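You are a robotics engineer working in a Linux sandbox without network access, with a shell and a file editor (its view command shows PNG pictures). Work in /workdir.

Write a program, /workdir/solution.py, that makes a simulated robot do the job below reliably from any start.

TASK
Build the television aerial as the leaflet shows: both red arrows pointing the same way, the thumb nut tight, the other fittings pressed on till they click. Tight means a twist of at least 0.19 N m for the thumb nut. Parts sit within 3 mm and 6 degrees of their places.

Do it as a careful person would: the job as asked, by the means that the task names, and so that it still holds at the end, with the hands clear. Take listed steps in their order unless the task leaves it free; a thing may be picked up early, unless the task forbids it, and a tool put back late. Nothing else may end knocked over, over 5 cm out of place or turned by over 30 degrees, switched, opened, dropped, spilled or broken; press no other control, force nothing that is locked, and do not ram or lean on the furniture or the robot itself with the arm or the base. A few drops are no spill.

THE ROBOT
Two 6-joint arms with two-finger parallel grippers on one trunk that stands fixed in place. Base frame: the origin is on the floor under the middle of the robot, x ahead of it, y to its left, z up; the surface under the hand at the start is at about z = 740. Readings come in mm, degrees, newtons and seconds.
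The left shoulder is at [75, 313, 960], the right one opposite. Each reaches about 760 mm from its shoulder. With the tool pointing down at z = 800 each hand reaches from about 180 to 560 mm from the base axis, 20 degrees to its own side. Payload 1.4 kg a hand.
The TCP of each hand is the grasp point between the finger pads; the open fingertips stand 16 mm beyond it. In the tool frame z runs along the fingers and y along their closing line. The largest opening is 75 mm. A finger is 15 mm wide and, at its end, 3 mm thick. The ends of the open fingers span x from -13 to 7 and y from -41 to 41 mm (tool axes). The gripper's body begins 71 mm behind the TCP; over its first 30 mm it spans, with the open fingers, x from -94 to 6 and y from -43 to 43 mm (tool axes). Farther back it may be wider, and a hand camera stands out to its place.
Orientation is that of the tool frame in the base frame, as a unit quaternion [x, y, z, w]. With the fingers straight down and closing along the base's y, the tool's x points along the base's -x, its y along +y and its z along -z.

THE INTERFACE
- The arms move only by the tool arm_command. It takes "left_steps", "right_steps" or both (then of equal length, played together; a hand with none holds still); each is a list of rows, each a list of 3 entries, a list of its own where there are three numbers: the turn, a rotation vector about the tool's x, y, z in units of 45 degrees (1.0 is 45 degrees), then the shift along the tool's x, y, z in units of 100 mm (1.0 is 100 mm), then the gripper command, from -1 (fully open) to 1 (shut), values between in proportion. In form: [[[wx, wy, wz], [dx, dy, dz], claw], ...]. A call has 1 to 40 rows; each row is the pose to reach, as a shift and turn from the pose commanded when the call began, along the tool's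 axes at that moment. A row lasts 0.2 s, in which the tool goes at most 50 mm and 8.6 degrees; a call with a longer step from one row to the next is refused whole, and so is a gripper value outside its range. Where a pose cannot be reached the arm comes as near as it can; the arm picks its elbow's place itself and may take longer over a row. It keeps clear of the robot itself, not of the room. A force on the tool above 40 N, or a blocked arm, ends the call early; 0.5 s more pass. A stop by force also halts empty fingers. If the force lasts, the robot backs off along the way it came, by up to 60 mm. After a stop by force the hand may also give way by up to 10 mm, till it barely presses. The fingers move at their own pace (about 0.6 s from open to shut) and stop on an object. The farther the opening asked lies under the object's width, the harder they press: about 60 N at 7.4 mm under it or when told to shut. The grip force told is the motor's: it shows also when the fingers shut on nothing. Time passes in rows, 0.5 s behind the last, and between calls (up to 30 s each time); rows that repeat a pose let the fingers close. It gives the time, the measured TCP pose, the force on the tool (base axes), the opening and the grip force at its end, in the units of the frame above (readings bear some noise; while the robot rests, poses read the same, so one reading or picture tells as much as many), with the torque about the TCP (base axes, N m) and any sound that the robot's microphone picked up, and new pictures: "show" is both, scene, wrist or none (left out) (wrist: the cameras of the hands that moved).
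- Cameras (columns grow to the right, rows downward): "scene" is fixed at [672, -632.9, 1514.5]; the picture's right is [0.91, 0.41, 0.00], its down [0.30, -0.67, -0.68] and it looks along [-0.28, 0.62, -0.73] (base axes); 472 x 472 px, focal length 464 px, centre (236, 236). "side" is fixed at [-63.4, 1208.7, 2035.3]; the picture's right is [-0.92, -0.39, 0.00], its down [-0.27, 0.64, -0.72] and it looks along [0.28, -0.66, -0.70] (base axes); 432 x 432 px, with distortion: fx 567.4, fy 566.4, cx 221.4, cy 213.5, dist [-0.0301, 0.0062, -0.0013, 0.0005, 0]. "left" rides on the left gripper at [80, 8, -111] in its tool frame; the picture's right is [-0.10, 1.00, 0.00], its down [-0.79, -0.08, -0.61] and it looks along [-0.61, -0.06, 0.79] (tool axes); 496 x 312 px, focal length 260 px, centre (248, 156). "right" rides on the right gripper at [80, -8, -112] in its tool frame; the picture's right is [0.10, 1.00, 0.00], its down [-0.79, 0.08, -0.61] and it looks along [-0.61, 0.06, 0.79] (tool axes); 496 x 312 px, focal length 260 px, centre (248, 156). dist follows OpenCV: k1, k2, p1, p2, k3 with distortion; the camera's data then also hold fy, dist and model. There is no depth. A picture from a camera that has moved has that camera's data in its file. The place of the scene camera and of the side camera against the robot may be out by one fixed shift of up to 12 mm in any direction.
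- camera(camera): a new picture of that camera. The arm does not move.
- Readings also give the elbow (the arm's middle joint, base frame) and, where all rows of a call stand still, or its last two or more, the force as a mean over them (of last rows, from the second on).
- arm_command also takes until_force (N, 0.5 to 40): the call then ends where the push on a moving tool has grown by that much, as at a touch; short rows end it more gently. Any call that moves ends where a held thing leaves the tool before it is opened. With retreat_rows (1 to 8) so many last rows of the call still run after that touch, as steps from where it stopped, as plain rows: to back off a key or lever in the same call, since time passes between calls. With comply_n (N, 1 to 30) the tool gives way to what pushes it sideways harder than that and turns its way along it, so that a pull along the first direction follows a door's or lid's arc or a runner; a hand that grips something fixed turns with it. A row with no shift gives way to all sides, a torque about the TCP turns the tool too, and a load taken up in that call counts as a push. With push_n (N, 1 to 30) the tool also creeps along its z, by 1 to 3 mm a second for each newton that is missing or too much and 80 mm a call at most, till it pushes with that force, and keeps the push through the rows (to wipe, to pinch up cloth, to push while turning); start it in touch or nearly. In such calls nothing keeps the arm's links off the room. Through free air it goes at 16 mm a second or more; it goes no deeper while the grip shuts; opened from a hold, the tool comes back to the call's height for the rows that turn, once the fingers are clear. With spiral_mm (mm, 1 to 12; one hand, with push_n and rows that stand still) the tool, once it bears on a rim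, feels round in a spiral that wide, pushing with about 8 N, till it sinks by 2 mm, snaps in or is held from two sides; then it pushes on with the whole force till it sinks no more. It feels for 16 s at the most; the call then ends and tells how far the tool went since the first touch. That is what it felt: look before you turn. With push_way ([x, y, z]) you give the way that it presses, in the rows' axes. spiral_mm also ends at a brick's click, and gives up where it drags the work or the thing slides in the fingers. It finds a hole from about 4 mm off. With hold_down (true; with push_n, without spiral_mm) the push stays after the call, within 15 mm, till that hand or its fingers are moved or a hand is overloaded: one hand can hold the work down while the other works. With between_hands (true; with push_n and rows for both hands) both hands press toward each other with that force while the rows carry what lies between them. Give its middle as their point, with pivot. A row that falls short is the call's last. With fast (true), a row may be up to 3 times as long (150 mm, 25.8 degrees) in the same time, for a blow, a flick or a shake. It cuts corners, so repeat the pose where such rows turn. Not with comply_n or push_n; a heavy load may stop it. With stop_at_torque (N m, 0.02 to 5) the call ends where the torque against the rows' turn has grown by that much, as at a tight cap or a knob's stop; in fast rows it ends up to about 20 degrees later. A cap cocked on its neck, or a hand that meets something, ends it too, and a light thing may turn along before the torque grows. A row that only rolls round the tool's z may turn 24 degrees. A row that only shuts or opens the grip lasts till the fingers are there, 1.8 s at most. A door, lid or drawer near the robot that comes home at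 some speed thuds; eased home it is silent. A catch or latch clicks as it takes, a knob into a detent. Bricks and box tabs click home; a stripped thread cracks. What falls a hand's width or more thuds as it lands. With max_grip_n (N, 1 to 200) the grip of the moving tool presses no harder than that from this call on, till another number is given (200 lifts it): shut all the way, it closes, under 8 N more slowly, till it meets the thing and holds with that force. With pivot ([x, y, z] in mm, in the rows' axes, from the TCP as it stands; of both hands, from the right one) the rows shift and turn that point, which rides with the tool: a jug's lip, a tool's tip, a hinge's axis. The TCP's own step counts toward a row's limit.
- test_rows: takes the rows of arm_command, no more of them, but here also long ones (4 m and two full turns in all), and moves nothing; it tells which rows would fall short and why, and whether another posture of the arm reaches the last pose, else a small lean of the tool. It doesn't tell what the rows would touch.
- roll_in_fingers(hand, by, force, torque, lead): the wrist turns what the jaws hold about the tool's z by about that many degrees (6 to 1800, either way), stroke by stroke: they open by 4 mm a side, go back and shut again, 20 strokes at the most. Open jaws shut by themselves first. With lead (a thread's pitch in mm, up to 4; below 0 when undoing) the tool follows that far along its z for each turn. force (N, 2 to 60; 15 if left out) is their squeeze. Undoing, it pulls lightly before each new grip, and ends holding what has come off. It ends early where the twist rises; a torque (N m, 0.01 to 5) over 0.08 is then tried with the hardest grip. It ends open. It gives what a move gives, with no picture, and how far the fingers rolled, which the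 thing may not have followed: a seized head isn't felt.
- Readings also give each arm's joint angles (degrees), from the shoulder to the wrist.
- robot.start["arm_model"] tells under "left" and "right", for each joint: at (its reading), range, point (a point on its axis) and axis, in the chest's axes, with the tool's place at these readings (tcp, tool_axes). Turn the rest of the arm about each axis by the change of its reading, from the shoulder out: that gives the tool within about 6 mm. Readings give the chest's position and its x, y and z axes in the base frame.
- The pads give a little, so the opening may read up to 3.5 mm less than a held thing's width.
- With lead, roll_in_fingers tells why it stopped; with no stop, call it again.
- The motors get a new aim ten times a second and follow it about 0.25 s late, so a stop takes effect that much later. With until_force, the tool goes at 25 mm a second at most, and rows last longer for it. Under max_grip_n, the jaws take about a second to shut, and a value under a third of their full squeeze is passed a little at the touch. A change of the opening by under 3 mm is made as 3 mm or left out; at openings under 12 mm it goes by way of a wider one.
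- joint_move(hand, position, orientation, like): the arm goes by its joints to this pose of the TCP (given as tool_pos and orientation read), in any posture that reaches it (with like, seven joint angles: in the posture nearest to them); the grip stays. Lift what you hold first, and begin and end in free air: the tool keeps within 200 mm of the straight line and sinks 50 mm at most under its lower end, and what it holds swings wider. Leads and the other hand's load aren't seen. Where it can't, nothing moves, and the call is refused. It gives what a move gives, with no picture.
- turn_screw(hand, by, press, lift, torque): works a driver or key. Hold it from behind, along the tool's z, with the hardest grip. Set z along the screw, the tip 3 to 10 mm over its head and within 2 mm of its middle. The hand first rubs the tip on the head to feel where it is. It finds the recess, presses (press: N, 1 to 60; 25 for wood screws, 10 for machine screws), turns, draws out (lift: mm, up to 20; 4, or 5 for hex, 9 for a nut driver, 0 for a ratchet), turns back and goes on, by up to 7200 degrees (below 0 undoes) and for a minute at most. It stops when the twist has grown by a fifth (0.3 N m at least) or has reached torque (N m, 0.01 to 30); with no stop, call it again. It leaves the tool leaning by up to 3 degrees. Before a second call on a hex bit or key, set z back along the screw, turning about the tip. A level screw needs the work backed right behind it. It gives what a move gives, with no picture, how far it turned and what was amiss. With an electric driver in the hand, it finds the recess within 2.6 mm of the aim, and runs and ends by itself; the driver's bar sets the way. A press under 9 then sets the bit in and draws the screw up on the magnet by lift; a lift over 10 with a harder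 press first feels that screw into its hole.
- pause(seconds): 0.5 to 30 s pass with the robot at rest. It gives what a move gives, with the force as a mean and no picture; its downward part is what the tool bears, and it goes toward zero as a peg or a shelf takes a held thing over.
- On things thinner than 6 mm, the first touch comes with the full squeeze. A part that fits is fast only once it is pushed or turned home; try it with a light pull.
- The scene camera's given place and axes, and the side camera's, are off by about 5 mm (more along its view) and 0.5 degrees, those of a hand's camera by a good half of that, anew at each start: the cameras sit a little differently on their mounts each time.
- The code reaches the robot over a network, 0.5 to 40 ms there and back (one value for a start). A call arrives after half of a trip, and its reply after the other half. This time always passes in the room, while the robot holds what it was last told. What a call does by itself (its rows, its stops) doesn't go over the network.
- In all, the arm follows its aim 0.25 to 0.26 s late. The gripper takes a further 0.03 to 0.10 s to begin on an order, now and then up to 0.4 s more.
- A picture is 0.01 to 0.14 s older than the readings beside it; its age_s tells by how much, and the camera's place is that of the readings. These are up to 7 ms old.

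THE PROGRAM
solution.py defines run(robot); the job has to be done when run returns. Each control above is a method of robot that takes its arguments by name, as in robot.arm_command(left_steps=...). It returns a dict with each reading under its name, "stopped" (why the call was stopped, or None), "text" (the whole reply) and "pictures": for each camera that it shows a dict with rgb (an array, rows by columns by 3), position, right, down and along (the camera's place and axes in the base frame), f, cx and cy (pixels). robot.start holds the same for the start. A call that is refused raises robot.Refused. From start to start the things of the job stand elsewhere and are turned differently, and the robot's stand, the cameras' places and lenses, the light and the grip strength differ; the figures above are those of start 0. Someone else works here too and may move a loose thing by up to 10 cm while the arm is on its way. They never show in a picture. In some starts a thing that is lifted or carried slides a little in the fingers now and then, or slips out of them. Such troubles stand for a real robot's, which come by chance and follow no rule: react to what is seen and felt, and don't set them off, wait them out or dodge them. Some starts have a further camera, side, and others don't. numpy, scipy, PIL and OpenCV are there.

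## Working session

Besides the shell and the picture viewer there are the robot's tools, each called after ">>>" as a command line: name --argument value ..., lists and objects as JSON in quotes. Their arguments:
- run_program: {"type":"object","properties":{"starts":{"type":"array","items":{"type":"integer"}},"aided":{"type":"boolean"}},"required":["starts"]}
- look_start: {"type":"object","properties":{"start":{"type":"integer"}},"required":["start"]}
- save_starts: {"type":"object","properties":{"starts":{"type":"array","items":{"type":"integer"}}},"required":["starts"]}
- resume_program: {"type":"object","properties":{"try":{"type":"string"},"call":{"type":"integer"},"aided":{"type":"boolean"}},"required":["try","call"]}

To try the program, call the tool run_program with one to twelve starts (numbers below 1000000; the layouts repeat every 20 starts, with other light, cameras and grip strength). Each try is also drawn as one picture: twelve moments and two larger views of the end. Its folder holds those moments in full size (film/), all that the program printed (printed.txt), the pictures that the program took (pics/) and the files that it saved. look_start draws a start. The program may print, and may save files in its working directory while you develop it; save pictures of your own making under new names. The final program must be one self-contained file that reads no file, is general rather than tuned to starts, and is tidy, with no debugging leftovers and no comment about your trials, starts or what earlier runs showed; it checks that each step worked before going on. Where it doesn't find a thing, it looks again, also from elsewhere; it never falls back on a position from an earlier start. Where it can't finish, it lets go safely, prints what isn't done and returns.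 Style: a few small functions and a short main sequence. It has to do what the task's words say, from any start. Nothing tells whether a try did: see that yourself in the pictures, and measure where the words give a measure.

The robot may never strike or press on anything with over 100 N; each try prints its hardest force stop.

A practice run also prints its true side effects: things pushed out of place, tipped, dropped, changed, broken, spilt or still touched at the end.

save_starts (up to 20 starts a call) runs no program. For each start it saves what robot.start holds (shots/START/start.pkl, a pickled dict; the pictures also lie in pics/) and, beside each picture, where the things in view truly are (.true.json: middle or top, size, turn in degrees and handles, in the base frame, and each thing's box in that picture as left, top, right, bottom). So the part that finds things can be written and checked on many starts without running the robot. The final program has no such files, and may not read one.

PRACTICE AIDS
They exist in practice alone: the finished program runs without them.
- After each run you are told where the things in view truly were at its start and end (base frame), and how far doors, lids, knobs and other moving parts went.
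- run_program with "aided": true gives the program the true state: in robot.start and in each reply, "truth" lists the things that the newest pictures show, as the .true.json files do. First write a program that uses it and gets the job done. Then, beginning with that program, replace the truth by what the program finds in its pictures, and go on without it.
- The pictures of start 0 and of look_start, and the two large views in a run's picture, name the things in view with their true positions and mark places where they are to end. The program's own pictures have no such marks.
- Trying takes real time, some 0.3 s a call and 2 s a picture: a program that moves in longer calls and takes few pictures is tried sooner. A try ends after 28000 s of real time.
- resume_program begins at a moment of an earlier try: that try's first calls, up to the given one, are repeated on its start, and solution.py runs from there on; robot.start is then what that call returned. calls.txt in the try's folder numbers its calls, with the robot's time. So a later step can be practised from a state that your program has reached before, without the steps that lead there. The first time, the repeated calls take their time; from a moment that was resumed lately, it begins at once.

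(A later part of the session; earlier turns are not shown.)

```bash
cd /workdir && cat src/75_find.py
```

```text
# ---------------------------------------------------------------- finding things

CELL = 4.0
FOUND = .52


def grid(low, high):
    return np.stack(np.meshgrid(*(np.arange(a, b, CELL) for a, b in zip(low[:2], high[:2])), [0], indexing='ij'), -1)[:, :, 0]


def overhead(views, images, points):
    """The pictures, or maps made of them, read off at a grid of points."""
    total = weight = 0
    for view, image in zip(views, images):
        Q = apply(inv(view.camera), points)
        uv = view.pixels(Q).astype('f4')
        w = (cv2.remap(view.free, uv, None, cv2.INTER_NEAREST) * (300 / norm(Q)) ** 3)[..., None]
        total, weight = total + w * cv2.remap(image, uv, None, cv2.INTER_LINEAR).reshape(*uv.shape[:2], -1), weight + w
    return (total / (weight + .03)).astype('f4')


def footprint(half, yaw):
    """A filter that weighs the inside of a turned rectangle against a band round it."""
    band = 8 + .4 * min(min(half), 30)
    span = np.arange(-np.ceil((norm(half) + band + 4) / CELL), np.ceil((norm(half) + band + 4) / CELL) + 1) * CELL
    points = np.stack(np.meshgrid(span, span, indexing='ij'), -1) @ turn(Z, yaw)[:2, :2]
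    beyond = (np.abs(points) - half).max(-1)
    inside, outside = np.clip(-beyond / CELL, 0, 1), (beyond > 4) & (beyond < 4 + band)
    return inside / inside.sum() - .8 * outside / outside.sum()


def yaws_of(part, rest, fine):
    """The turns about the upright that make a resting part look different, in steps of `fine` mm at its ends."""
    upright = abs(rest[2, 2]) > .9
    period = 360 / len(part.turns) if upright else 360
    count = period / np.degrees(fine / norm(apply(rest, part.shape.boxes)[..., :2]).max())
    return np.linspace(0, period, 1 if period < 20 else int(np.clip(count, period / 20, period / 3)), endpoint=False)


def patches(world, part, views, area, rests):
    """Places in an area where the pictures have a part's colour and size, the likeliest first.
    Gives each with the resting poses that suit it."""
    size = norm(part.body - part.middle)[0]
    points = grid(area[0] - size - 20, area[1] + size + 20)
    points[..., 2] = world.ground(points)
    for view in views:
        view.free = world.recall(view).uncovered()
    colours = [likeness(cv2.GaussianBlur(view.image, (0, 0), .8) / view.arm.white, part.colours) for view in views]
    pale = part.colours[0][2] > 1.5
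    busy = overhead(views, [view.corners() for view in views], points + 6 * Z)[..., 0] if pale else None
    poses, scores = [], []
    for rest in rests:
        corners = apply(rest, part.body)
        low, high = corners.min(0), corners.max(0)
        levels = np.linspace(low[2], high[2], 2 * int((high - low)[2] / 30) + 3)[1::2]
        solid = np.min([overhead(views, colours, points + z * Z) for z in levels], 0)[..., 0]
        for yaw in yaws_of(part, rest, 14):
            score = cv2.filter2D(solid, -1, footprint(high[:2], yaw), borderType=cv2.BORDER_CONSTANT)
            poses.append((rest, yaw))
            scores.append((score + .12 * solid) * busy if pale else score)
    scores = np.array(scores) * ((points[..., :2] > area[0]) & (points[..., :2] < area[1])).all(-1)
    best = scores.max(0)
    peaks = np.argwhere((best == cv2.dilate(best, np.ones((9, 9)))) & (best > .3 * best.max()))
    for i, j in sorted(peaks, key=lambda k: -best[tuple(k)])[:8 if size < 60 else 2]:
        near = scores[:, max(i - 1, 0):i + 2, max(j - 1, 0):j + 2].max((1, 2))
        yield points[i, j], [pose for pose, score in zip(poses, near) if score > .85 * best[i, j] or size < 60]


def seeing(views, part, pose):
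    """The views that show a part in some pose, the best first."""
    def merit(view):
        return len(view.outline(part.shape, inv(view.camera) @ pose)[0])
    merits = [merit(view) for view in views]
    return [views[k] for k in np.argsort(merits)[::-1] if merits[k] > max(12, .5 * max(merits))]


def laid(world, part, view, C, rest):
    """A pose that was seen by a camera, moved along the line of sight till the part rests."""
    pose = view.camera @ C
    middle, eye = apply(pose, part.middle), view.camera[:3, 3]
    height = world.ground(middle) + apply(rest, part.middle)[2]
    middle = eye + (middle - eye) * (height - eye[2]) / (middle[2] - eye[2])
    return shift(*middle[:2], world.ground(middle)) @ turn(Z, yaw_of(pose @ inv(rest))) @ rest


def guesses(world, part, view, place, poses):
    """The resting poses near a place whose outlines match a picture best."""
    back, radius = inv(view.camera), 14 * view.f / norm(place - view.camera[:3, 3])
    reach = norm(part.shape.boxes - part.middle).max()

    def tried(rest, yaw):
        return (*view.slide(part.shape, back @ shift(place) @ turn(Z, yaw) @ rest, radius), rest, yaw)

    found = []
    for rest in part.rests:
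        coarse = sorted((tried(r, yaw) for r, yaw in poses if r is rest), key=lambda t: -t[0])
        for first in [t for k, t in enumerate(coarse[:4]) if all(abs((t[3] - u[3] + 180) % 360 - 180) > 45 for u in coarse[:k])]:
            steps = np.degrees(np.array([-7, -3.5, 3.5, 7]) / reach) * (len(coarse) > 1 or reach > 60)
            found.append(max([first] + [tried(rest, first[3] + step) for step in steps if step], key=lambda t: t[0]))
    return [(score, laid(world, part, view, C, rest)) for score, C, rest, _ in found]


def doubt(part, pose, level, height, tilt, yaw):
    """The covariance of a part's pose from deviations of its middle and of its turn, in the room's axes."""
    return spread(level, level, height, tilt, tilt, yaw, about=shift(part.middle) @ frame(pose[:3, :3].T))


def hue_match(world, part, views):
    """How far the pictures have the part's colour where it is thought to be, and red where its arrow is."""
    inner = part.middle + .5 * (part.body - part.middle)
    shares = []
    for points, colours in ((inner, part.colours), ([part.arrow] if part.arrow else [], [PAINT['red']])):
        seen = []
        for view in views if len(points) else ():
            C = inv(world.refresh(view).camera) @ world.where(part)
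            ok = view.in_sight(part.shape if points is not inner else Shape(), C, np.array(points), part.shape)
            seen += list(likeness(view.colours(view.pixels(apply(C, points))[None])[0] / view.arm.white, colours)[ok])
        unseen = 0 if points is inner and part.base else .7 if len(points) else 1
        shares.append(np.mean(seen) / .4 if seen else unseen)
    return np.interp(min(shares), (0, .25, 1), (.3, .7, 1))


def has_room(world, part):
    """Whether a part's middle lies outside the leaflet and the things whose places are sure."""
    sure = [other for other in world.known() if part not in other.lineage() and (other.sought or other.fitted)]
    middle, axes, half = as_boxes(np.r_[world.fence, world.boxes(sure)])
    return not (np.abs((world.middle(part) - middle)[:, None] @ axes)[:, 0] < half + 2).all(1).any()


class Fit:
    """A part fitted to pictures from a first pose, with the state of the world that follows from it."""

    def __init__(self, world, part, views, pose, sigmas):
        before = world.snapshot()
        world.put(part, pose, doubt(part, pose, *sigmas))
        quality, n, odds = np.array([(*world.track(view, part, .4), world.right_way_round(view, part)) for view in views]).T
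        self.quality = quality @ n / (n.sum() + 1e-6) * hue_match(world, part, views) * (not part.base or has_room(world, part))
        self.odds = odds.sum()
        self.merit = (self.quality - .35) * n.sum() ** .4 * (1 + .05 * pose[2, 2] - .01 * sigmas[2]) * 1.5 ** min(0, self.odds)
        self.views, self.sigmas, self.pose, self.after = views, sigmas, part.pose, world.snapshot()
        world.go_back(before)


def leaning(part, pose):
    """A flat pose, and those like it in which a part is propped up on one side."""
    middle = apply(pose, part.middle)
    level = [axis for axis in pose[:3, :3].T if abs(axis[2]) < .5]
    for axis, angle in [(X, 0), *itertools.product(level, (-22, 22))]:
        M = turn(axis, angle) @ shift(-middle) @ pose
        lowest = apply(M, part.shape.boxes)[..., 2].min()
        if -lowest < middle[2] - apply(pose, part.body)[:, 2].min() + 8:
            yield shift(middle + 1.5 * Z) @ M


def flat(part, pose):
    """Whether a pose is as good as one in which a part rests."""
    return min(np.ptp(part.body @ (M[2, :3] - rest[2, :3])) for M in pose @ part.turns for rest in part.rests) < 5


def twins(part, pose):
    """Poses in which a part looks much the same, but for its arrow or its hole."""
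    axes = [Z] if part.arrow else [Y] if part.cues or part.name == 'lid' else []
    return [part.flipped(pose, axis) for axis in axes]


def find(world, part, views, area, rests=None, level=4, first=(), least=FOUND):
    """Searches an area, given by two corners, for a part in some pictures, trying the poses `first` too.
    Books the best fit and gives it, if it is good."""
    def ranked(more):
        return sorted(fits + more, key=lambda fit: -fit.merit * (fit.quality > least))

    world.forget(part)
    found, fits = [], []
    for place, poses in patches(world, part, views, np.array(area), rests or part.rests):
        for view in seeing(views, part, shift(place) @ turn(Z, poses[0][1]) @ poses[0][0])[:1]:
            found += guesses(world, part, view, place, poses)
    found.sort(key=lambda f: -f[0])
    for pose in [*first] + [pose for score, pose in found[:8] if score > .55 * found[0][0]]:
        shown = views if len(views) < 4 else seeing(views, part, pose)[:3]
        if shown:
            fits = ranked([Fit(world, part, shown, pose, (level, .25, .3, 3))])
    if not fits:
        return None
    if part.base and not rests and fits[0].quality < (.85 if part.cues else .6):
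        propped = [Fit(world, part, fit.views, pose, (level, 3, 10, 6)) for fit in fits[:3] for pose in leaning(part, fit.pose)]
        fits = ranked([fit for fit in propped if not flat(part, fit.pose)])
    best = fits[0]
    fits = ranked([Fit(world, part, best.views, pose, best.sigmas) for pose in twins(part, best.pose)])
    best = fits[0]
    rivals = [fit.merit for fit in fits if min(apart(best.pose @ M, fit.pose)[1] for M in part.turns) > 45]
    best.lead = best.merit / max(rivals + [.01])
    if best.quality < least:
        return None
    world.go_back(best.after)
    return best
```

```bash
cd /workdir && cat src/82_hands.py
```

```text
# ---------------------------------------------------------------- taking and placing

def shows(world, view, part):
    """Takes in what a picture shows of a part; None if it is out of sight. Few edges show on a dark part."""
    quality, n = world.track(view, part, .45 * part.plain)
    return bool(quality > .45 * part.plain or world.track(view, part, .55 * part.plain, 3)[0] > .55 * part.plain) if n else None


def see(world, arm, *parts):
    """Takes in the hand's newest picture, which has to show some parts where they are thought to be."""
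    view = picture(world, arm)
    seen = [shows(world, view, part) for part in parts]
    for part, shown in zip(parts, seen):
        if shown is False and not (part.holder and seen[-1]):
            raise Astray(part)
    return view


def grasp(world, arm, part, grip, width, opening):
    """Comes down on a part under the camera's eye and shuts the fingers on it."""
    planned = world.where(part)
    arm.set_opening(opening)
    travel(world, arm, planned @ grip @ shift(0, 0, -BACK_OFF), show=True)
    view = see(world, arm, *part.lineage()[::-1])
    if apart(planned, world.where(part))[0] > 15 or not part.holder and world.right_way_round(view, part) < -1.2:
        raise Astray(part)
    arm.line(world.where(part) @ grip @ shift(0, 0, -16), show=True)
    see(world, arm, *part.lineage()[::-1])
    arm.line(world.where(part) @ grip @ shift(0, 0, -10), 4)
    if arm.line(world.where(part) @ grip, 3, free=False):
        arm.open(0)
    if not -4.5 < arm.width - width < 2.5:
        arm.open(opening)
        arm.line(arm.tool @ shift(0, 0, -BACK_OFF), free=False)
        raise Trouble('the fingers have missed the %s' % part.name)


def take_hold(world, arm, part, grip):
    """Books a part as held, centred between the fingers and square to them."""
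    pose = inv(arm.tool) @ world.where(part)
    seen = apply(pose @ grip, PAD)
    pose = shift(seen * [1, 0, 1]) @ aligning(pose[:3, :3] @ unit(grip[:3, 1] * (np.abs(grip[:3, 1]) > .15 * (arm.width > 5))), Y) @ shift(-seen) @ pose
    world.put(part, pose, spread(1, .3, 1, 1, 2.5, 1, about=inv(pose) @ shift(PAD)), arm)
    arm.load, arm.held = part, arm.width


def see_load(world, arm, *others):
    """Takes in a picture of the held part, which may have slid down in the fingers, and of other parts."""
    part = arm.load
    view, pad = see(world, arm, *others), inv(part.pose) @ shift(PAD)
    down = pad @ aligning(Z, unit(-arm.tool[2, :3] * [1, 0, 1]))
    world.loosen(part, spread(.15, .05, .15, .1, .3, .1, about=pad))
    before, results = world.snapshot(), []
    for favour, slid, swung in ((.24, 0, 0), (.16, 3, 0), (.13, 9, 0), (0, 3, 12), (0, 3, -12), (0, 3, 28), (0, 3, -28)):
        if swung and max(result[0] for result in results) > .86:
            break
        if slid:
            world.loosen(part, spread(1, 0, 5 if swung else 3, 1, 10 if swung or part.body[:, 0].max() > 50 else 3, 1, about=down))
        part.pose = part.pose @ shift(slid * down[:3, 2]) @ pad @ turn(Y, swung) @ inv(pad)
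        results.append((favour + world.track(view, part, .4 * part.plain)[0] / part.plain, world.snapshot()))
        world.go_back(before)
    world.go_back(max(results, key=lambda result: result[0])[1])


def pick_up(world, part, leg, lift=True):
    arm = leg.arm
    grasp(world, arm, part, leg.grip, leg.width, leg.openings[0])
    take_hold(world, arm, part, leg.grip)
    if lift:
        arm.line(shift(0, 0, 10) @ arm.tool, 4, free=False)
        arm.line(shift(0, 0, 12 + part.depth) @ arm.tool, 10, show=True)
        see_load(world, arm)


def let_go(world, arm, opening, pose, covariance, holder=None):
    """Opens the fingers and draws the hand back."""
    part, arm.load = arm.load, None
    world.put(part, pose, covariance, holder)
    arm.open(opening)
    arm.line(arm.tool @ shift(0, 0, -BACK_OFF), 8, free=False, show=True)


def check_room(world, part, pose):
    """Makes sure that the hand, as it now holds a part, can bring it to a pose."""
    arm = part.holder
    q, hand = arm.solve(pose @ inv(part.pose)), hand_bodies(arm.width)[REST_OF_HAND]
    if arm.leeway(q) < 0 or world.room(arm, q, hand, world.obstacles(arm)) < -1.5:
        raise Trouble('the %s has shifted too far in the fingers' % part.name)


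def set_down(world, part, leg):
    """Leaves the held part on the table or a board."""
    arm = leg.arm
    travel(world, arm, shift(0, 0, 25) @ leg.target @ inv(part.pose), show=True)
    see_load(world, arm)
    arm.line(shift(0, 0, 6) @ leg.target @ inv(part.pose), 6)
    arm.line(shift(0, 0, -1.5) @ leg.target @ inv(part.pose), 2, free=False)
    arm.bear(-1.5 * Z, PAD)
    let_go(world, arm, leg.openings[1], leg.settled, spread(2, 2, 1, 1, 1, 3))


def height(world, part):
    """How far a part stands over its seat."""
    return (inv(world.where(part.base) @ part.seat) @ world.where(part))[2, 3]


def carry_to(world, part, goal, pace, **options):
    """Moves a held part straight to a pose that is given in the frame of its base."""
    return part.holder.line(world.where(part.base) @ goal @ inv(part.pose), pace, **options)


def miss(world, part, goal):
    return gap(world.where(part.base) @ goal, world.where(part))


def settle(world, part, goal):
    """Brings a held part to a pose in free air, by the arm's readings."""
    for _ in range(4):
        part.holder.target = part.holder.q
        carry_to(world, part, goal, 2)
        if norm(miss(world, part, goal)[:2]) < .6:
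            break
    if norm(miss(world, part, goal)[:3]) > 7:
        raise Trouble('something is in the way of the %s' % part.name)


def hover(world, part, goal):
    """Brings a held part to a pose in free air, guided by pictures of it and its base."""
    for _ in range(3):
        carry_to(world, part, goal @ shift(2 * Z), 6, show=True)
        see_load(world, part.holder, *part.base.lineage()[::-1])
        if norm(miss(world, part, goal @ shift(2 * Z)) * [1, 1, 1, 70, 70, 70]) < 4:
            break
    settle(world, part, goal)


def arrive(world, part, seat):
    """Carries the held part to over its seat. The boom would hide the mast, so it comes from the side."""
    arm, over = part.holder, part.depth + 3 + 14 * (part.name == 'boom')
    aside = -22 * SIDE[arm.hand] * np.sign((seat @ inv(part.pose))[1, 1]) * (part.name == 'boom')
    check_room(world, part, world.where(part.base) @ seat)
    stations = arm.solve(np.array([world.where(part.base) @ seat @ shift(0, k * aside, over + up) @ inv(part.pose)
                                   for up in (19, 6) for k in (1, -1.35)]))
    travel(world, arm, stations[np.minimum(arm.leeway(stations), 5).argmax()], show=True)
    see_load(world, arm, *part.base.lineage()[::-1])
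    if aside:
        hover(world, part, seat @ shift(0, 0, over))
    hover(world, part, seat @ shift(0, 0, part.depth + 3))
    check_room(world, part, world.where(part.base) @ seat)


def wipes(world, part, seat):
    """Ways of wiping the held part over the rim of its seat, as poses: it is tilted so that an edge dips in,
    drawn along till that edge catches, and righted."""
    arm, level = part.holder, np.eye(4)
    for k in range(8):
        way, aside = apply(turn(Z, 45 + 90 * k + 45 * (k // 4)), [X, 1.5 * (k // 4) * Y])
        tilt = turn(np.cross(Z, way), -6 if part.name in ('mast', 'lid') else 6)
        poses = np.array([seat @ shift(aside + along * way + (part.depth + up) * Z) @ M for along, up, M in (
            (1.8, 4.5, tilt), (1.8, -4, tilt), (-6, -4, tilt), (-4, -5, level), (0, -6.5, level))])
        if arm.leeway(arm.solve(world.where(part.base) @ poses @ inv(part.pose))).min() > 0:
            yield poses


def wipe(world, part, seat, poses, look):
    """Lifts the held part off the rim that it has landed on, and wipes it over the rim at that height."""
    arm, excess = part.holder, height(world, part) - part.depth
    if excess > 8:
        raise Trouble('something lies on the seat of the %s' % part.name)
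    world.jostle(.2, .2)
    arm.line(shift((6 + max(0, -excess)) * Z) @ arm.tool, 3, free=False)
    if look:
        hover(world, part, seat @ shift(0, 0, part.depth + 4 + max(0, excess)))
    poses = shift(max(excess, -4) * Z) @ poses
    settle(world, part, poses[0])
    arm.glide(*zip((7, 12, 6, 5), world.where(part.base) @ poses[1:] @ inv(part.pose)), free=False)


def enter(world, part, seat):
    """Lowers the held part onto its seat and presses it home. Where it doesn't click, it is given up only
    once it can't fall: a deep seat tells by the height that it has taken the part, and the lid lies safely anyhow."""
    arm, rim = part.holder, part.depth
    patience = 0 if part.depth > 10 else 2 * len(part.failures) if part.name == 'lid' else 4
    arm.clicked = False
    carry_to(world, part, seat @ shift(0, 0, part.depth - 8), 1.2, free=False)
    for k, poses in enumerate([None, *wipes(world, part, seat)]):
        if k:
            rim = height(world, part)
            wipe(world, part, seat, poses, k % 2 == 0)
        if norm(miss(world, part, seat)[:2]) > 6 or height(world, part) > max(part.depth - .6, rim - 1.5, 4.4):
            continue
        if height(world, part) < part.depth - 2:
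            carry_to(world, part, seat @ shift(-2.5 * Z), 2, free=False)
        patience -= 1
        if (press(arm, part.pose[:3, 3], (8, 11, 13, 15, 17, 19, 22) if part.catch else (3, 5))
                or patience < 0 and -5 < height(world, part) < max(4.4, 2 + part.depth / 4)):
            return
    raise Trouble("the %s doesn't go in" % part.name)


def press(arm, point, forces):
    """Presses down harder and harder, at a point of the tool, till something clicks or gives way."""
    level = arm.tool[2, 3]
    for force in forces:
        if arm.clicked or arm.tool[2, 3] < level - 9 or not arm.bear(-force * Z, point):
            break
    arm.relax()
    return arm.clicked


def tamp(world, part):
    """Presses on a seated part with the tips of the shut fingers, which can't cant it. Tells whether it clicks."""
    ways = [(pointing(part.top * Z, yaw, pitch), np.array([1 + 5.75 * np.sign(pitch), 0, 15.8]))
            for yaw in range(0, 360, 15) for pitch in range(-20, 50, 10)]
    options = [(strain(arm, world.where(part) @ pose @ shift(-tip), True), arm, pose @ shift(-tip), tip)
               for arm in world.arms for pose, tip in ways]
    for price, arm, pose, tip in sorted(options, key=lambda option: option[0]):
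        if price < np.inf and fitting(world, arm, world.where(part) @ pose, 0, world.obstacles(arm, [part]), 25)[1]:
            arm.open(0)
            travel(world, arm, world.where(part) @ shift(25 * Z) @ pose, show=True)
            see(world, arm, *part.lineage()[::-1])
            arm.line(world.where(part) @ shift(4 * Z) @ pose, 4)
            arm.clicked = False
            arm.line(world.where(part) @ shift(-2.5 * Z) @ pose, 1.5, free=False)
            press(arm, tip, (8, 11, 14, 17, 20, 24, 28))
            arm.line(shift(30 * Z) @ arm.tool, 6, free=False)
            world.jostle(.5, .3)
            world.put(part, part.pose @ shift(-height(world, part) * arm.clicked * Z), spread(.5, .5, 1, 1, 1, 1), part.base)
            return arm.clicked
    return False


def holds_fast(part):
    """Whether a held part stays where it is under a light pull."""
    arm, level = part.holder, part.holder.tool[2, 3]
    arm.bear(4.5 * Z, part.pose[:3, 3])
    fast = arm.tool[2, 3] < level + 3
    arm.relax()
    return fast


def confirm(world, part):
    """Whether a part is seen where it is thought to be, from the hand's present place or from another."""
    arm, ways = part.leg.arm, []
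    view = picture(world, arm)
    while view is not None:
        if [shows(world, view, link) for link in part.lineage()[::-1]][-1]:
            return True
        view = look_at(world, world.middle(part), 170, ways, [arm]) if len(ways) < 2 else None
    return False


def fit_on(world, part, leg, seated):
    """Puts the held part on its seat, lets go and looks whether it sits."""
    arm = leg.arm
    seat = inv(world.where(part.base)) @ leg.target
    home = seated and part.catch and holds_fast(part)
    if not home:
        arrive(world, part, seat)
        enter(world, part, seat)
        home = arm.clicked or not part.catch
    world.jostle(.5, .3)
    let_go(world, arm, leg.openings[1], part.seat @ shift(0, 0, 0 if home else 2), spread(.4, .4, 1.5, .7, .7, 1), part.base)
    home = home or arm.clicked
    if not confirm(world, part):
        raise Astray(part)
    if not (height(world, part) < 2.5 if home else tamp(world, part)):
        raise Trouble("the %s isn't home" % part.name)
```

```bash
cd /workdir && cat src/60_world.py
```

```text
# ---------------------------------------------------------------- where things are

PLAY = .13
BEAM = Shape().box(400, 880, 780, 852, x=-47, see=0)
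TRUNK = as_boxes(np.array([cuboid((-100, -448, 775), (162, 448, 859)), cuboid((-100, -85, 850), (110, 85, 1500))]))
BENCH = Shape().box(1000, 2400, TABLE - 50, TABLE, x=600, see=0)


class World:
    """A Kalman filter over the arms' joint errors, the cameras' mounts and the poses of the parts."""

    def __init__(self, robot):
        self.robot, self.parts, self.area, self.fence = robot, make_kit(), None, np.zeros((0, 8, 3))
        self.arms = [Arm(robot, hand, 33 * k) for k, hand in enumerate(SIDE)]
        for k, part in enumerate(self.parts.values()):
            part.state = 66 + 6 * k
        self.P = np.zeros((66 + 6 * len(self.parts),) * 2)
        for arm in self.arms:
            k = slice(arm.state, arm.state + 33)
            self.P[k, k] = np.diag(np.r_[[PLAY] * 6, 1, 1, 1, 3, 3, 3.5, .4 * SAG + .02, [.25] * 6, [15] * 3,
                                         3, 3, 4, np.radians([.3] * 3)] ** 2)
            usual = inverse(arm.hand, pointing((350, 250 * SIDE[arm.hand], 820)))
            self.correct(self.swing(arm, usual, arm.frames(usual)[6])[:3], np.eye(3) / 5 ** 2, np.zeros(3))

    def reset(self, k, covariance):
        self.P[k:k + 6] = self.P[:, k:k + 6] = 0
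        self.P[k:k + 6, k:k + 6] = covariance

    def loosen(self, part, covariance):
        self.P[part.state:part.state + 6, part.state:part.state + 6] += covariance

    def jostle(self, slid, turned):
        """After a touch the foot may have slid and turned, and the boom may have swung in its play."""
        self.loosen(self.parts['foot'], spread(slid, slid, 0, 0, 0, turned))
        if self.parts['boom'].fitted:
            self.loosen(self.parts['boom'], spread(.2, .2, .05, .2, .2, .6 if self.parts['nut'].fitted else 1.5))

    def put(self, part, pose, covariance, holder=None):
        part.pose, part.holder = pose, holder
        self.reset(part.state, covariance)

    def known(self):
        return [part for part in self.parts.values()
                if all(link.pose is not None for link in part.lineage() if isinstance(link, Part))]

    def where(self, thing):
        if isinstance(thing, Arm):
            return thing.tool
        return self.where(thing.holder) @ thing.pose if thing.holder else thing.pose

    def middle(self, part):
        return apply(self.where(part), part.middle)

    def forget(self, part):
        """Strikes a part off the map. The hands still keep out of the room that it may have been moved to."""
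        if part.pose is not None:
            corners = self.boxes(self.group(part)).reshape(-1, 3)
            part.last = self.middle(part)
            part.shadow = None if part.holder else cuboid(corners.min(0) - (90, 90, 0), corners.max(0) + (90, 90, 0))
        part.pose = part.holder = None

    def group(self, root):
        """The parts that move with a part or an arm."""
        return [part for part in self.known() if root in part.lineage()]

    def ground(self, points):
        """The height of what a thing would lie on: the table, a board or the foot."""
        z = np.full(np.shape(points)[:-1], TABLE)
        for part in self.known():
            if part.seat is None and not part.holder:
                inside = (np.abs(apply(inv(part.pose), points))[..., :2] < part.body.max(0)[:2]).all(-1)
                z = np.where(inside, TABLE + part.body[:, 2].max(), z)
        return z

    def boxes(self, parts, back=np.eye(4)):
        return np.concatenate([np.zeros((0, 8, 3))] + [apply(back @ self.where(part), part.shape.boxes) for part in parts])

    def swing(self, arm, read, pose):
        """How a pose that rides on a hand changes with the state."""
        J, back = np.zeros((6, len(self.P))), inv(pose)
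        joints = np.transpose([adjoint(back @ F)[:, 3 + a] for F, a in zip(arm.frames(read + arm.error(read)), JOINT_AXES)])
        J[:, arm.state:arm.state + 24] = np.radians(np.tile(joints, 4)) * arm.causes(read).ravel()
        J[:3, arm.state + 24:arm.state + 27] = back[:3, :3]
        return J

    def sensitivity(self, view, part):
        """How a part's pose, as a camera saw it, changes with the state."""
        pose, k = self.where(part), view.arm.state
        J = -self.swing(view.arm, view.read, pose)
        J[:, k + 27:k + 33] = -adjoint(inv(pose) @ view.camera)
        for link in part.lineage():
            if isinstance(link, Arm):
                J += self.swing(link, link.read, pose)
            else:
                J[:, link.state:link.state + 6] = adjoint(inv(pose) @ self.where(link))
        return J

    def correct(self, J, H, g):
        """Takes in a measurement given by its information H and its pull g."""
        K = self.P @ J.T @ np.linalg.inv(np.eye(len(H)) + H @ J @ self.P @ J.T)
        self.P -= K @ H @ J @ self.P
        self.P = (self.P + self.P.T) / 2
        d = K @ g
        for arm in self.arms:
            errors, origin, mount = np.split(d[arm.state:arm.state + 33], [24, 27])
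            arm.errors, arm.origin = arm.errors + errors.reshape(4, 6), arm.origin + origin
            arm.mount = arm.mount @ step(mount)
        for part in self.known():
            part.pose = part.pose @ step(d[part.state:part.state + 6])

    def age(self, arm):
        """An arm's play changes as it travels."""
        keep, k = np.exp(-arm.travel / 40), slice(arm.state, arm.state + 6)
        arm.errors[0], arm.travel = arm.errors[0] * keep, 0.0
        self.P[k] *= keep
        self.P[:, k] *= keep
        self.P[k, k] += np.eye(6) * PLAY ** 2 * (1 - keep ** 2)

    def obstacles(self, arm, without=(), now=False):
        """What an arm has to keep clear of, with the other arm at rest or where it is now."""
        bodies = [BENCH.boxes, BEAM.boxes, self.fence]
        bodies += [[part.shadow] for part in self.parts.values() if part.sought and part.pose is None and part.shadow is not None]
        for other in self.arms:
            if other is not arm:
                hand = np.array([cuboid(B.min(0), B.max(0)) for B in self.hand(other)])
                bodies.append(self.bodies(other, other.q if now else rest(other.hand), hand))
        loose = [part for part in self.known() if part not in without and part.holder not in self.arms]
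        return as_boxes(np.concatenate(bodies + [self.boxes(loose)]))

    def bodies(self, arm, q, hand=None):
        frames = arm.frames(q)
        hand = self.hand(arm) if hand is None else hand
        return np.r_[apply(frames[6], hand), [apply(frames[3], WRIST), apply(frames[2], FOREARM)]]

    def room(self, arm, q, hand, boxes):
        """The least gap between an arm in a posture and the things round it, the robot itself included."""
        F = chain(arm.hand, q - arm.error(q))
        own = as_boxes(np.array([apply(F[0], POST), apply(F[1], UPPER_ARM)]))
        own = [np.concatenate(pair) for pair in zip(own, TRUNK)]
        return min(separation(self.bodies(arm, q, hand), boxes), 2 * separation(apply(F[6], hand[:10]), own) + 3)

    def hand(self, arm):
        return np.r_[hand_bodies(arm.width), self.boxes(self.group(arm), inv(arm.tool))]

    # ------------------------------------------------------------ seeing

    def picture(self, arm):
        pictures = arm.reply.pop('pictures', None) or {}
        if arm.hand not in pictures:
            pictures = self.robot.camera(camera=arm.hand)['pictures']
        view = View(pictures[arm.hand])
        view.arm, view.read, view.hand = arm, arm.read, hand_shape(arm.width)
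        for each in self.arms:
            self.age(each)
        arm.view = view
        return self.refresh(view)

    def recall(self, view):
        """Goes back to an earlier picture, when the arm's play was another."""
        if view is not view.arm.view:
            view.arm.view, view.arm.travel = view, np.inf
            self.age(view.arm)
        return self.refresh(view)

    def snapshot(self):
        return (self.P.copy(), [(arm.errors.copy(), arm.origin, arm.mount, arm.view) for arm in self.arms],
                [(part.pose, part.holder) for part in self.parts.values()])

    def go_back(self, snapshot):
        self.P = snapshot[0].copy()
        for arm, (errors, *others) in zip(self.arms, snapshot[1]):
            arm.errors, arm.origin, arm.mount, arm.view = errors.copy(), *others
        for part, (pose, holder) in zip(self.parts.values(), snapshot[2]):
            part.pose, part.holder = pose, holder

    def refresh(self, view):
        """Works out anew where the camera is and what stands in its way."""
        arm = view.arm
        view.camera = arm.tool_at(view.read) @ arm.mount
        view.screens, back = [], inv(view.camera)
        view.screen(view.hand, inv(arm.mount), 1.2)
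        view.screen(BEAM, back, 4)
        for part in self.known():
            view.screen(part.shape, back @ self.where(part), .5 if part.seat is not None else -1.5)
        return view

    def measure(self, view, shape, C0, J, slack=1.0):
        """Fits a shape that is expected at C0. Gives the fit's quality, its size and its correction."""
        S = J @ self.P @ J.T * slack ** 2 + spread(.15, .15, .15, .1, .1, .1)
        points, normals, _ = view.outline(shape, C0)
        if len(points) < 12:
            return 0, 0, None
        G = view.jacobian(C0, points, normals)
        doubt, start = np.sqrt(((G @ S) * G).sum(1).mean()), C0
        if doubt > 2:
            axis, rolls = unit(apply(C0, points).mean(0)), np.arange(-8, 9, 2) if doubt > 6 else [0]
            start = max((view.slide(shape, turn(axis, roll) @ C0, 3 * doubt) for roll in rolls), key=lambda s: s[0])[1]
        prior = np.linalg.inv(S * 2)
        C, H, quality, n = view.fit(shape, C0, prior, (7, 4, 3, 2) if doubt > 2 else (4, 2.5, 2), start)
        sight = points.mean(0) - inv(C)[:3, 3]
        width = view.pixels(apply(C, points)).std(0).mean()
        blur = spread(.15, .15, .2 + .3 * norm(sight) / width, .15, .15, .15, about=shift(points.mean(0)) @ aligning(Z, unit(sight)))
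        floor = np.linalg.inv(np.eye(6) + H @ blur)
        return quality, n, (J, floor @ H, floor @ (H + prior) @ gap(C0, C))

    def track(self, view, part, least=.5, slack=1.0):
        """Corrects the state by what a picture shows of a part. Gives the share of its outline
        that was found, and the number of points looked for."""
        self.recall(view)
        quality, n, correction = self.measure(view, part.shape, inv(view.camera) @ self.where(part),
                                              self.sensitivity(view, part), slack)
        if n < 12:
            return 0, 0
        if quality > least:
            self.correct(*correction)
            self.refresh(view)
        return quality, n

    def right_way_round(self, view, part):
        """Log odds from a picture that a part lies as it is thought to, and not with its ends swapped."""
        C = inv(self.refresh(view).camera) @ self.where(part)
        return sum(view.marked(part.shape, C, *cue) - view.marked(part.shape, part.flipped(C), *cue) for cue in part.cues)

    def find_mount(self, view):
        """The fingers in the picture tell how the camera sits on the hand."""
        arm, J = view.arm, np.zeros((6, len(self.P)))
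        J[:, arm.state + 27:arm.state + 33] = -adjoint(arm.mount)
        prior = np.linalg.inv(J @ self.P @ J.T * 2 + spread(.2, .2, .2, .1, .1, .1))
        screens, view.screens = view.screens, []
        C, H, quality, n = view.fit(view.hand, inv(arm.mount), prior, (12, 8, 5, 3, 2))
        if quality > .4:
            floor = np.linalg.inv(np.eye(6) + H @ spread(.3, .3, .3, .15, .15, .15))
            self.correct(J, floor @ H, floor @ (H + prior) @ gap(inv(arm.mount), C))
        self.refresh(view)
        return quality
```

```bash
cd /workdir && cat rp mk lg seg par; cat exp/dbg.py; grep -n "plain" src/*.py
```

```text
#!/bin/bash
# rp pattern starts... : replays
p=$1; shift; export OMP_NUM_THREADS=1 OPENBLAS_NUM_THREADS=1
printf '%s\n' "$@" | xargs -P2 -I{} sh -c "python /workdir/tools/replay.py \$(echo {} | tr @ ' ') > /tmp/rp_{}.txt 2>&1"
for s in "$@"; do echo "== $s"; grep "$p\|END\|Error\|Trouble" /tmp/rp_$s.txt | grep -v '^  File\|^    [a-z~]' | sed 's/  */ /g; s/\[ /[/g' | cut -c1-${W:-150}; done
#!/bin/bash
# mk [exp]: builds solution.py
cd /workdir
if [ -n "$1" ]; then cat src/[1-8]*.py exp/common.py $(for e in "$@"; do echo exp/$e.py; done) > solution.py; else cat src/*.py > solution.py; fi
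python -c "import ast;ast.parse(open('solution.py').read())"
#!/bin/bash
# lg start [tail]
d=$(dirname $(ls /workdir/runs/*_start$1/log.txt | tail -1)); echo "== $d"; grep -v "^ *[0-9.]* survey" $d/log.txt | grep -v '^  File\|^    [a-z~]\|^Traceback' | tail -${2:-1000} | sed 's/  */ /g; s/\[ /[/g' | cut -c1-${3:-190}
#!/bin/bash
# seg start from-pattern to-pattern [width]
/workdir/lg $1 5000 ${4:-150} | awk -v a="$2" -v b="$3" '$0~a{f=1} f{print} f&&$0~b{exit}' | grep -v "SAVED\|^==" | sed 's/(array(\[/E[/; s/\]),)/]/; s/,//g; s/\. / /g; s/\.\]/]/g'
#!/bin/bash
# par script args... : splits args over two processes
export OMP_NUM_THREADS=1 OPENBLAS_NUM_THREADS=1
s=$1; shift; a=(); b=(); k=0; for x in "$@"; do if ((k++%2)); then b+=($x); else a+=($x); fi; done
python $s ${a[@]} > /tmp/o1 2>&1 & python $s ${b[@]} > /tmp/o2 2>&1; wait; cat /tmp/o1 /tmp/o2
import time,traceback
W=[None]
def now(): return max(a.reply['t'] for a in W[0].arms)
D=np.array([1,1,1,57.3,57.3,57.3])
OUT=[]
import resource,signal
def _alarm(*a): raise TimeoutError('wall clock')
if not globals().get('LOUD'):
    try: resource.setrlimit(resource.RLIMIT_DATA,(1300<<20,1300<<20)); signal.signal(signal.SIGALRM,_alarm); signal.alarm(2700)
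    except Exception as e: print('no guard',e)
T0=time.time()
def say(*a):
    if time.time()-T0>2700: raise TimeoutError('wall clock')
    OUT.append(' '.join(map(str,('%6.1f'%now(),*a))))
    if not globals().get('LOUD'): open('log.txt','a').write(OUT[-1]+'\n')
    if globals().get('LOUD'): print(OUT[-1],flush=True)
TAPE=[]
class Recorder:
    def __init__(s,robot): s.robot=robot; s.start=robot.start; s.Refused=robot.Refused; s.note('start',{},robot.start)
    def note(s,name,k,r):
        c=dict(r); c['pictures']={n:{**p,'rgb':cv2.imencode('.png',p['rgb'])[1]} for n,p in (r.get('pictures') or {}).items() if n in SIDE}
        TAPE.append((name,k,c)); return r
    def __getattr__(s,name): return lambda **k:s.note(name,k,getattr(s.robot,name)(**k))
def dump():
    if globals().get('LOUD'): return
    print('rss %d MB cpu %d s wall %d s'%(resource.getrusage(0).ru_maxrss>>10,time.process_time(),time.time()-T0))
    pickle.dump(TAPE,open('tape.pkl','wb')); open('log.txt','w').write('\n'.join(OUT)+'\n')
    pickle.dump(LOG,open('log.pkl','wb'))
TH={}
_take=Arm.take
def _tk(self,reply):
    TH.update(truths(reply)); r=_take(self,reply)
    x=[l for l in reply['text'].split('\n') if l.startswith('heard')]
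    if W[0] and (reply.get('stopped') or x or 'out of reach' in reply['text']): say('   !',self.hand,reply.get('stopped'),x,'out of reach' in reply['text'],self.force,self.width)
    return r
Arm.take=_tk
def centre(w,p):
    B=p.shape.boxes.reshape(-1,3); return apply(w.where(p),(B.min(0)+B.max(0))/2)
def tru(n):
    t=TH.get(n); return t and 'T(%d %d %d y%d t%d z%d)'%(*t['centre'],t['yaw'],t['tilt'],t['foot_top_z'][0])
def est(w,p):
    if p not in w.known(): return p.name+':none'
    M=w.where(p); return '%s(%d %d %d y%d t%d)'%(p.name,*np.rint(centre(w,p)),round(yaw_of(M)),round(np.degrees(np.arccos(np.clip(M[2,2],-1,1)))))
def wrap(name,after=None,before=None):
    f=globals()[name]
    def g(*a,**k):
        if before: before(*a,**k)
        t=time.process_time(); r=f(*a,**k); g.cpu=time.process_time()-t
        if after: after(r,*a,**k)
        return r
    globals()[name]=g
QS=[]
_track=World.track
def _tr(self,view,part,*a,**k):
    r=_track(self,view,part,*a,**k); QS.append((part.name[:4],r[0])); return r
World.track=_tr
_pic=World.picture
def _pc(self,arm):
    v=_pic(self,arm); QS.clear(); keep(v,'',poses={p.name:self.where(p) for p in self.known()},white=arm.white); LOG[-1]['rgb']=cv2.imencode('.png',v.rgb)[1]; return v
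World.picture=_pc
def stamp():
    w=W[0]
    if LOG and w:
        a=w.arms[LOG[-1]['hand']=='right']; LOG[-1].update(after={p.name:w.where(p) for p in w.known()},cam2=a.tool@a.mount,mount=a.mount)
_c2=Arm.call
def _call2(self,*a,**k):
    if LOG and 'after' not in LOG[-1]: stamp()
    return _c2(self,*a,**k)
Arm.call=_call2
def qs(): return '#%d '%(len(LOG)-1)+' '.join('%s%.2f'%q for q in dict(QS).items() if q[1] and q[0] not in('fitt','rod '))
def seat_of(world,part):
    now=world.where(part); seat=min(world.where(part.base)@part.seat@part.turns,key=lambda M:apart(M,now)[1])
    return seat@turn(Z,yaw_of(inv(seat)@now)) if len(part.turns)>2 else seat
def err(w,p): return gap(seat_of(w,p),w.where(p))*D
wrap('survey',lambda r,w:say('survey',*[est(w,p) for p in w.parts.values()]))
wrap('examine',lambda r,w,p:say('examine',r,est(w,p),tru(p.name),'#%d'%(len(LOG)-1),FIT[0] and 'q%.2f lead%.2f odds%.1f n%d'%(FIT[0].quality,min(FIT[0].lead,9),FIT[0].odds,len(FIT[0].views))) or FIT.__setitem__(0,None))
FIT=[None]; wrap('find',lambda r,*a,**k:FIT.__setitem__(0,r))
REH=[0]
def _plan(R,w,p):
    r=R[0]
    if not REH[0] and r: say('plan',p.name,r.arm.hand,'final' if r.settled is None else ('stage',r.target[:3,3].round(),round(r.settled[2,2],1)),r.width,r.openings,r.arm.solve(w.where(p)@r.grip).round(),r.arm.solve(r.target@r.grip).round(),'cpu%.1f'%plan.cpu)
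wrap('plan',_plan)
wrap('choose_place',lambda r,*a:(REH.__setitem__(0,0),say('place',a[-1],r,'cpu%.0f'%choose_place.cpu)),lambda *a:REH.__setitem__(0,1))
wrap('recover',None,lambda w,p,t:say('TROUBLE',t,est(w,p),tru(p.name)))
wrap('holds_fast',lambda r,p:say('  fast',r,err(W[0],p),tru(p.name)))
wrap('twist',lambda r,w,a,g,y,l,**o:o.get('free',1) or say('  twist',round(y[0]),round(y[-1]),round(l,1),a.torque,a.force,tru('nut')))
wrap('confirm',lambda r,w,p:say('  confirm',r,qs(),err(w,p)))
wrap('see',lambda r,w,a,*p,**k:p and not a.load and say('  see',qs()))
wrap('see_load',lambda r,w,a,*p:say('  load',qs(),gap(a.grip0,a.load.pose)*D,a.width))
wrap('take_hold',lambda r,w,a,p,g:(setattr(a,'grip0',p.pose),say('  hold',a.width,a.force,gap(inv(g),p.pose)*D)))
def rel(w,p):
    B=w.parts['boom'] if p.base.name in('boom','dipole') else w.parts['foot']; b=B.name
    if p.name not in TH or b not in TH: return ''
    return 'estErr',(centre(w,p)-centre(w,B)-np.subtract(TH[p.name]['centre'],TH[b]['centre'])).round(1)
_sl=see_load
def see_load(w,a,*o):
    _sl(w,a,*o)
    if o: OUT[-1]+=' '+str(rel(w,a.load)[1:])
wrap('hover',lambda r,w,p,g:say('  above',miss(w,p,g)*D,(p.holder.target-p.holder.q)))
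wrap('wipe',lambda r,w,p,*x:say('  wiped',err(w,p),p.holder.force),lambda w,p,*x:say('  rim',err(w,p),p.holder.force,tru(p.name)))
wrap('tamp',lambda r,w,p:say('  tamped',r,err(w,p),tru(p.name)))
if globals().get('LOUD'):
    _fo=Arm.follow; Arm.follow=lambda *a,**k:_fo(*a,**k) or True
wrap('enter',lambda r,w,p,*a:say('  entered',err(w,p),p.holder.force))
wrap('press',lambda r,a,*x:say('  pressed',r,a.load and err(W[0],a.load)))
wrap('fit_on',lambda r,w,p,*l:say('SITS',est(w,p),tru(p.name),err(w,p)))
wrap('slide_foot',lambda r,w,path,a,g,*x:say('slid',a.hand,path[0],path[-1],'slant%d'%np.degrees(np.arccos(-g[2,2])),est(w,w.parts['foot']),tru('foot')))
def save(w,tag=''):
    S=dict(P=w.P,area=w.area,fence=w.fence,tag=tag,TH=TH,arms=[{k:v for k,v in vars(a).items() if k not in('robot','reply','view','load')} for a in w.arms],
           parts={n:(p.pose,p.last,getattr(p.holder,'name',None),p.fitted) for n,p in w.parts.items()})
    say('SAVED',tag,'call',len(TAPE)-1)
    if not globals().get('LOUD'): pickle.dump(S,open('state_%.1f.pkl'%now(),'wb'))
def load_state(w,f):
    S=pickle.load(open(f,'rb')); w.P,w.area,w.fence=S['P'],S['area'],S['fence']; TH.update(S['TH'])
    for a,d in zip(w.arms,S['arms']): vars(a).update(d)
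    for n,(pose,last,h,*f) in S['parts'].items(): p=w.parts[n]; p.pose,p.last,p.holder,p.fitted=pose,last,h and w.parts[h],f[0] if f else bool(h)
    return S['tag']
def restore(robot):
    w=W[0]=World(robot if globals().get('LOUD') else Recorder(robot)); t=robot.start['t']
    if t<5: return w,None
    fs=[(abs(float(f.split('state_')[1][:-4])-t),f) for f in glob.glob('/workdir/runs/*/state_*.pkl')]
    fs=[(d+sum(abs(np.subtract(a['read'],b.read)).max() for a,b in zip(pickle.load(open(f,'rb'))['arms'],w.arms)),f) for d,f in fs if d<6]
    d,f=min(fs,key=lambda x:(round(x[0],1),[-ord(c) for c in x[1]])); print('restored',f,round(d,2))
    assert d<8
    reads=[a.read for a in w.arms]; tag=load_state(w,f)
    for a,q in zip(w.arms,reads): a.read=q
    return w,tag
src/30_parts.py:172:        self.plain = .6 if name in ('dipole', 'reflector') else .85 if name in ROD_LENGTHS else 1
src/77_search.py:73:    """Looks closely at a part where it is thought to be, from several sides if it isn't plain how it lies."""
src/77_search.py:82:        fit = find(world, part, views, (place[:2] - 25, place[:2] + 25), first=[pose], least=.48 * max(part.plain, .85))
src/77_search.py:85:            plain = pose[2, 2] > .995 or len(views) > 1 and (fit.odds > 1 or not part.cues)
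src/77_search.py:86:            if fit.quality > .6 and fit.lead > 1.1 and plain:
src/77_search.py:114:        if view and find(world, part, [view], (spot - 135, spot + 135), least=.45 * max(part.plain, .85)) and examine(world, part):
src/82_hands.py:7:    quality, n = world.track(view, part, .45 * part.plain)
src/82_hands.py:8:    return bool(quality > .45 * part.plain or world.track(view, part, .55 * part.plain, 3)[0] > .55 * part.plain) if n else None
src/82_hands.py:62:        results.append((favour + world.track(view, part, .4 * part.plain)[0] / part.plain, world.snapshot()))
```

```bash
cd /workdir && cat src/89_job.py src/90_main.py src/77_search.py
```

```text
# ---------------------------------------------------------------- the job

def move(world, part):
    """Makes one move with a part: to its seat, or to a place from where it can be taken better.
    Tells whether the part is fitted."""
    seated = part.holder is part.base
    if seated and part.name == 'nut':
        tighten(world, part)
        return True
    if part.holder is None:
        locate(world, part)
    leg = plan(world, part)[0]
    if leg is None:
        examine_neighbours(world, part)
        raise Trouble('no way was found to move the %s' % part.name)
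    part.leg = leg
    if leg.arm.load is None:
        leg.arm.clicked = False
        pick_up(world, part, leg, not seated)
    if leg.settled is not None:
        set_down(world, part, leg)
    elif part.name == 'nut':
        start_nut(world, part, leg)
    else:
        fit_on(world, part, leg, seated)
        return True
    return False


def withdraw(world):
    """Takes the hands a little away from whatever they are near."""
    for arm in world.arms:
        arm.lag = np.zeros(6)
        arm.relax()
        near = world.room(arm, arm.q, world.hand(arm), world.obstacles(arm, now=True)) < 10
        if not arm.load and (near or arm.claw == 1):
            arm.open(max(arm.width + 8, 30))
        if near:
            arm.line(shift(30 * Z) @ arm.tool if arm.load else arm.tool @ shift(-30 * Z), 6, free=False)


def put_aside(world, part):
    """Sets a held part down wherever there is room."""
    leg = Planner(world, part, [world.where(part)] * 2 + waystations(world, part), aside=True).solve()[0]
    if leg is None:
        raise Trouble('there is no place to put the %s down' % part.name)
    set_down(world, part, leg)


def recover(world, part, trouble):
    """Gets ready to go on after a mishap."""
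    if part.leg:
        part.failures.append(part.leg)
    lost, held = getattr(trouble, 'part', None), any(arm.load for arm in world.arms)
    if lost is part and part.holder and not held:
        world.forget(part)
    withdraw(world)
    if lost not in (None, part) or part.base is None:
        world.jostle(0, 0)
        if lost and lost.holder:
            world.loosen(lost, spread(.7, .7, .7, 1, 1, 3))
        locate(world, world.parts['foot'])
    elif held:
        put_aside(world, part)


def persist(world, part, action):
    """Repeats an action on a part till it tells that it is done, and tries again where something goes wrong."""
    trouble = None
    for _ in range(12):
        try:
            if trouble:
                recover(world, part, trouble)
            trouble = None
            if action(world, part):
                part.fitted = True
                return
        except Trouble as mishap:
            print('Trying again:', mishap)
            trouble = mishap
    raise Trouble('the %s could not be put in place' % part.name)


def stand_clear(world):
    """Puts down what is still held and takes both hands away."""
    for arm in world.arms:
        try:
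            withdraw(world)
            if arm.load:
                put_aside(world, arm.load)
            go(world, arm, rest(arm.hand))
        except Trouble as trouble:
            print('While standing clear:', trouble)


def run(robot):
    world = World(robot)
    try:
        survey(world)
        for name in ORDER:
            persist(world, world.parts[name], move)
            if name == 'mast':
                persist(world, world.parts['foot'], bring_foot)
        print('The aerial is built.')
    except (Trouble, robot.Refused) as trouble:
        print('Stopped: %s. Not done: %s.' % (trouble, ', '.join(name for name in ORDER if not world.parts[name].fitted)))
    stand_clear(world)


# ---------------------------------------------------------------- looking round

SURVEY = ((250, 450, -18), (250, 280, -18), (255, 100, -18), (390, 100, 0), (410, 280, 0), (410, 450, 0))
BOARDS = {'fittings board': -1, 'rod board': 1}


def extent(world, parts, margin=0):
    corners = world.boxes(parts).reshape(-1, 3)[:, :2]
    return np.array([corners.min(0) - margin, corners.max(0) + margin])


def overview(world):
    """Pictures of the whole table from above."""
    views = []
    for arm in world.arms:
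        world.find_mount(world.picture(arm))
    for arm in world.arms:
        for x, y, pitch in SURVEY:
            travel(world, arm, pointing((x, y * SIDE[arm.hand], 950), 0, pitch), show=True)
            views.append(world.picture(arm))
            world.find_mount(views[-1])
        arm.white = np.median([view.white() for view in views if view.arm is arm], 0)
    return views


def find_boards(world, views):
    """Finds the two boards, which also tell how the arms are out of true."""
    for name, side in BOARDS.items():
        board, own = world.parts[name], [view for view in views if SIDE[view.arm.hand] == side]
        area = np.sort([(250, 100 * side), (650, 560 * side)], 0)
        if not any(find(world, board, some, area, level=15) for some in [own] + [[view] for view in own]):
            raise Trouble('the %s was not found' % name)
        for view in own:
            world.track(view, board)


def mark_out(world):
    """Notes the part of the table that is sure to be there, and fences off the leaflet behind it."""
    right, left = (extent(world, [world.parts[name]]) for name in BOARDS)
    world.area = extent(world, [world.parts[name] for name in BOARDS])
    far = world.area[1, 0]
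    world.fence = np.array([cuboid((far + back, right[1, 1] - 35, TABLE), (1100, left[0, 1] + 30, TABLE + top))
                            for back, top in ((35, 45), (55, 100), (80, 170), (110, 400))]
                           + [cuboid((far + 170, -900, TABLE), (1100, 900, 1100))])


def survey(world):
    """Gets a first idea of where everything is."""
    views = overview(world)
    find_boards(world, views)
    mark_out(world)
    fittings, rods, foot = (world.parts[name] for name in (*BOARDS, 'foot'))
    if not find(world, foot, views, ((200, -250), (700, 300)), level=20):
        locate(world, foot)
    for view in views:
        for part in (fittings, rods, foot):
            world.track(view, part)
    for part in world.parts.values():
        if part.seat is not None:
            area = (extent(world, [fittings, rods], 30) if part.name == 'boom' else
                    extent(world, [rods], 100) if part.name in ROD_LENGTHS else extent(world, [fittings], 60))
            part.last = np.r_[area.mean(0), BOARD]
            find(world, part, views, area, None if part.cues else part.rests[:1], least=.45,
                 first=[] if part.home is None else [fittings.pose @ part.home])
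    for name in ('reflector', 'mast', 'dipole', 'boom'):
        if world.parts[name].pose is None:
            locate(world, world.parts[name])


def examine(world, part):
    """Looks closely at a part where it is thought to be, from several sides if it isn't plain how it lies."""
    place, size = world.middle(part), norm(part.body - part.middle)[0]
    views, ways, pose, fit = [], [], part.pose, None
    while len(views) < 3:
        end_on = bool(part.cues and views and abs(pose[2, 2]) < .9)
        view = look_at(world, place, 160 + .8 * size, ways, [views[0].arm] if views else None, pose[:3, 2] * end_on, 25)
        if view is None:
            break
        views.append(view)
        fit = find(world, part, views, (place[:2] - 25, place[:2] + 25), first=[pose], least=.48 * max(part.plain, .85))
        if fit:
            pose = fit.pose
            plain = pose[2, 2] > .995 or len(views) > 1 and (fit.odds > 1 or not part.cues)
            if fit.quality > .6 and fit.lead > 1.1 and plain:
                break
        elif len(views) > 1:
            break
    if not fit:
        world.forget(part)
    return bool(fit)


def examine_neighbours(world, part):
    """Looks at the loose things close to a part, which may have been knocked or mistaken."""
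    for other in world.known():
        loose = other.base and not other.holder and other is not part
        if loose and separation(world.boxes([other]), as_boxes(world.boxes([part]))) < 30:
            examine(world, other)


def locate(world, part):
    """Makes sure of where a part is. If it isn't where it was, looks round, farther and farther."""
    part.sought = True
    if part.pose is not None and examine(world, part):
        return
    last = np.array([430, 0, TABLE]) if part.last is None else part.last
    spots = np.array([last[:2] + (i * 130, j * 130) for i in range(-4, 5) for j in range(-9, 10)])
    spots = spots[(spots[:, 0] > 150) & (spots[:, 0] < 720) & (np.abs(spots[:, 1]) < 640)]
    ways = []
    for spot in sorted([last[:2], *spots], key=lambda spot: norm(spot - last[:2])):
        view = look_at(world, np.r_[spot, BOARD], 270, ways if norm(spot - last[:2]) < 1 else [], room=38)
        if view and find(world, part, [view], (spot - 135, spot + 135), least=.45 * max(part.plain, .85)) and examine(world, part):
            return
    raise Trouble('the %s was not found' % part.name)
```

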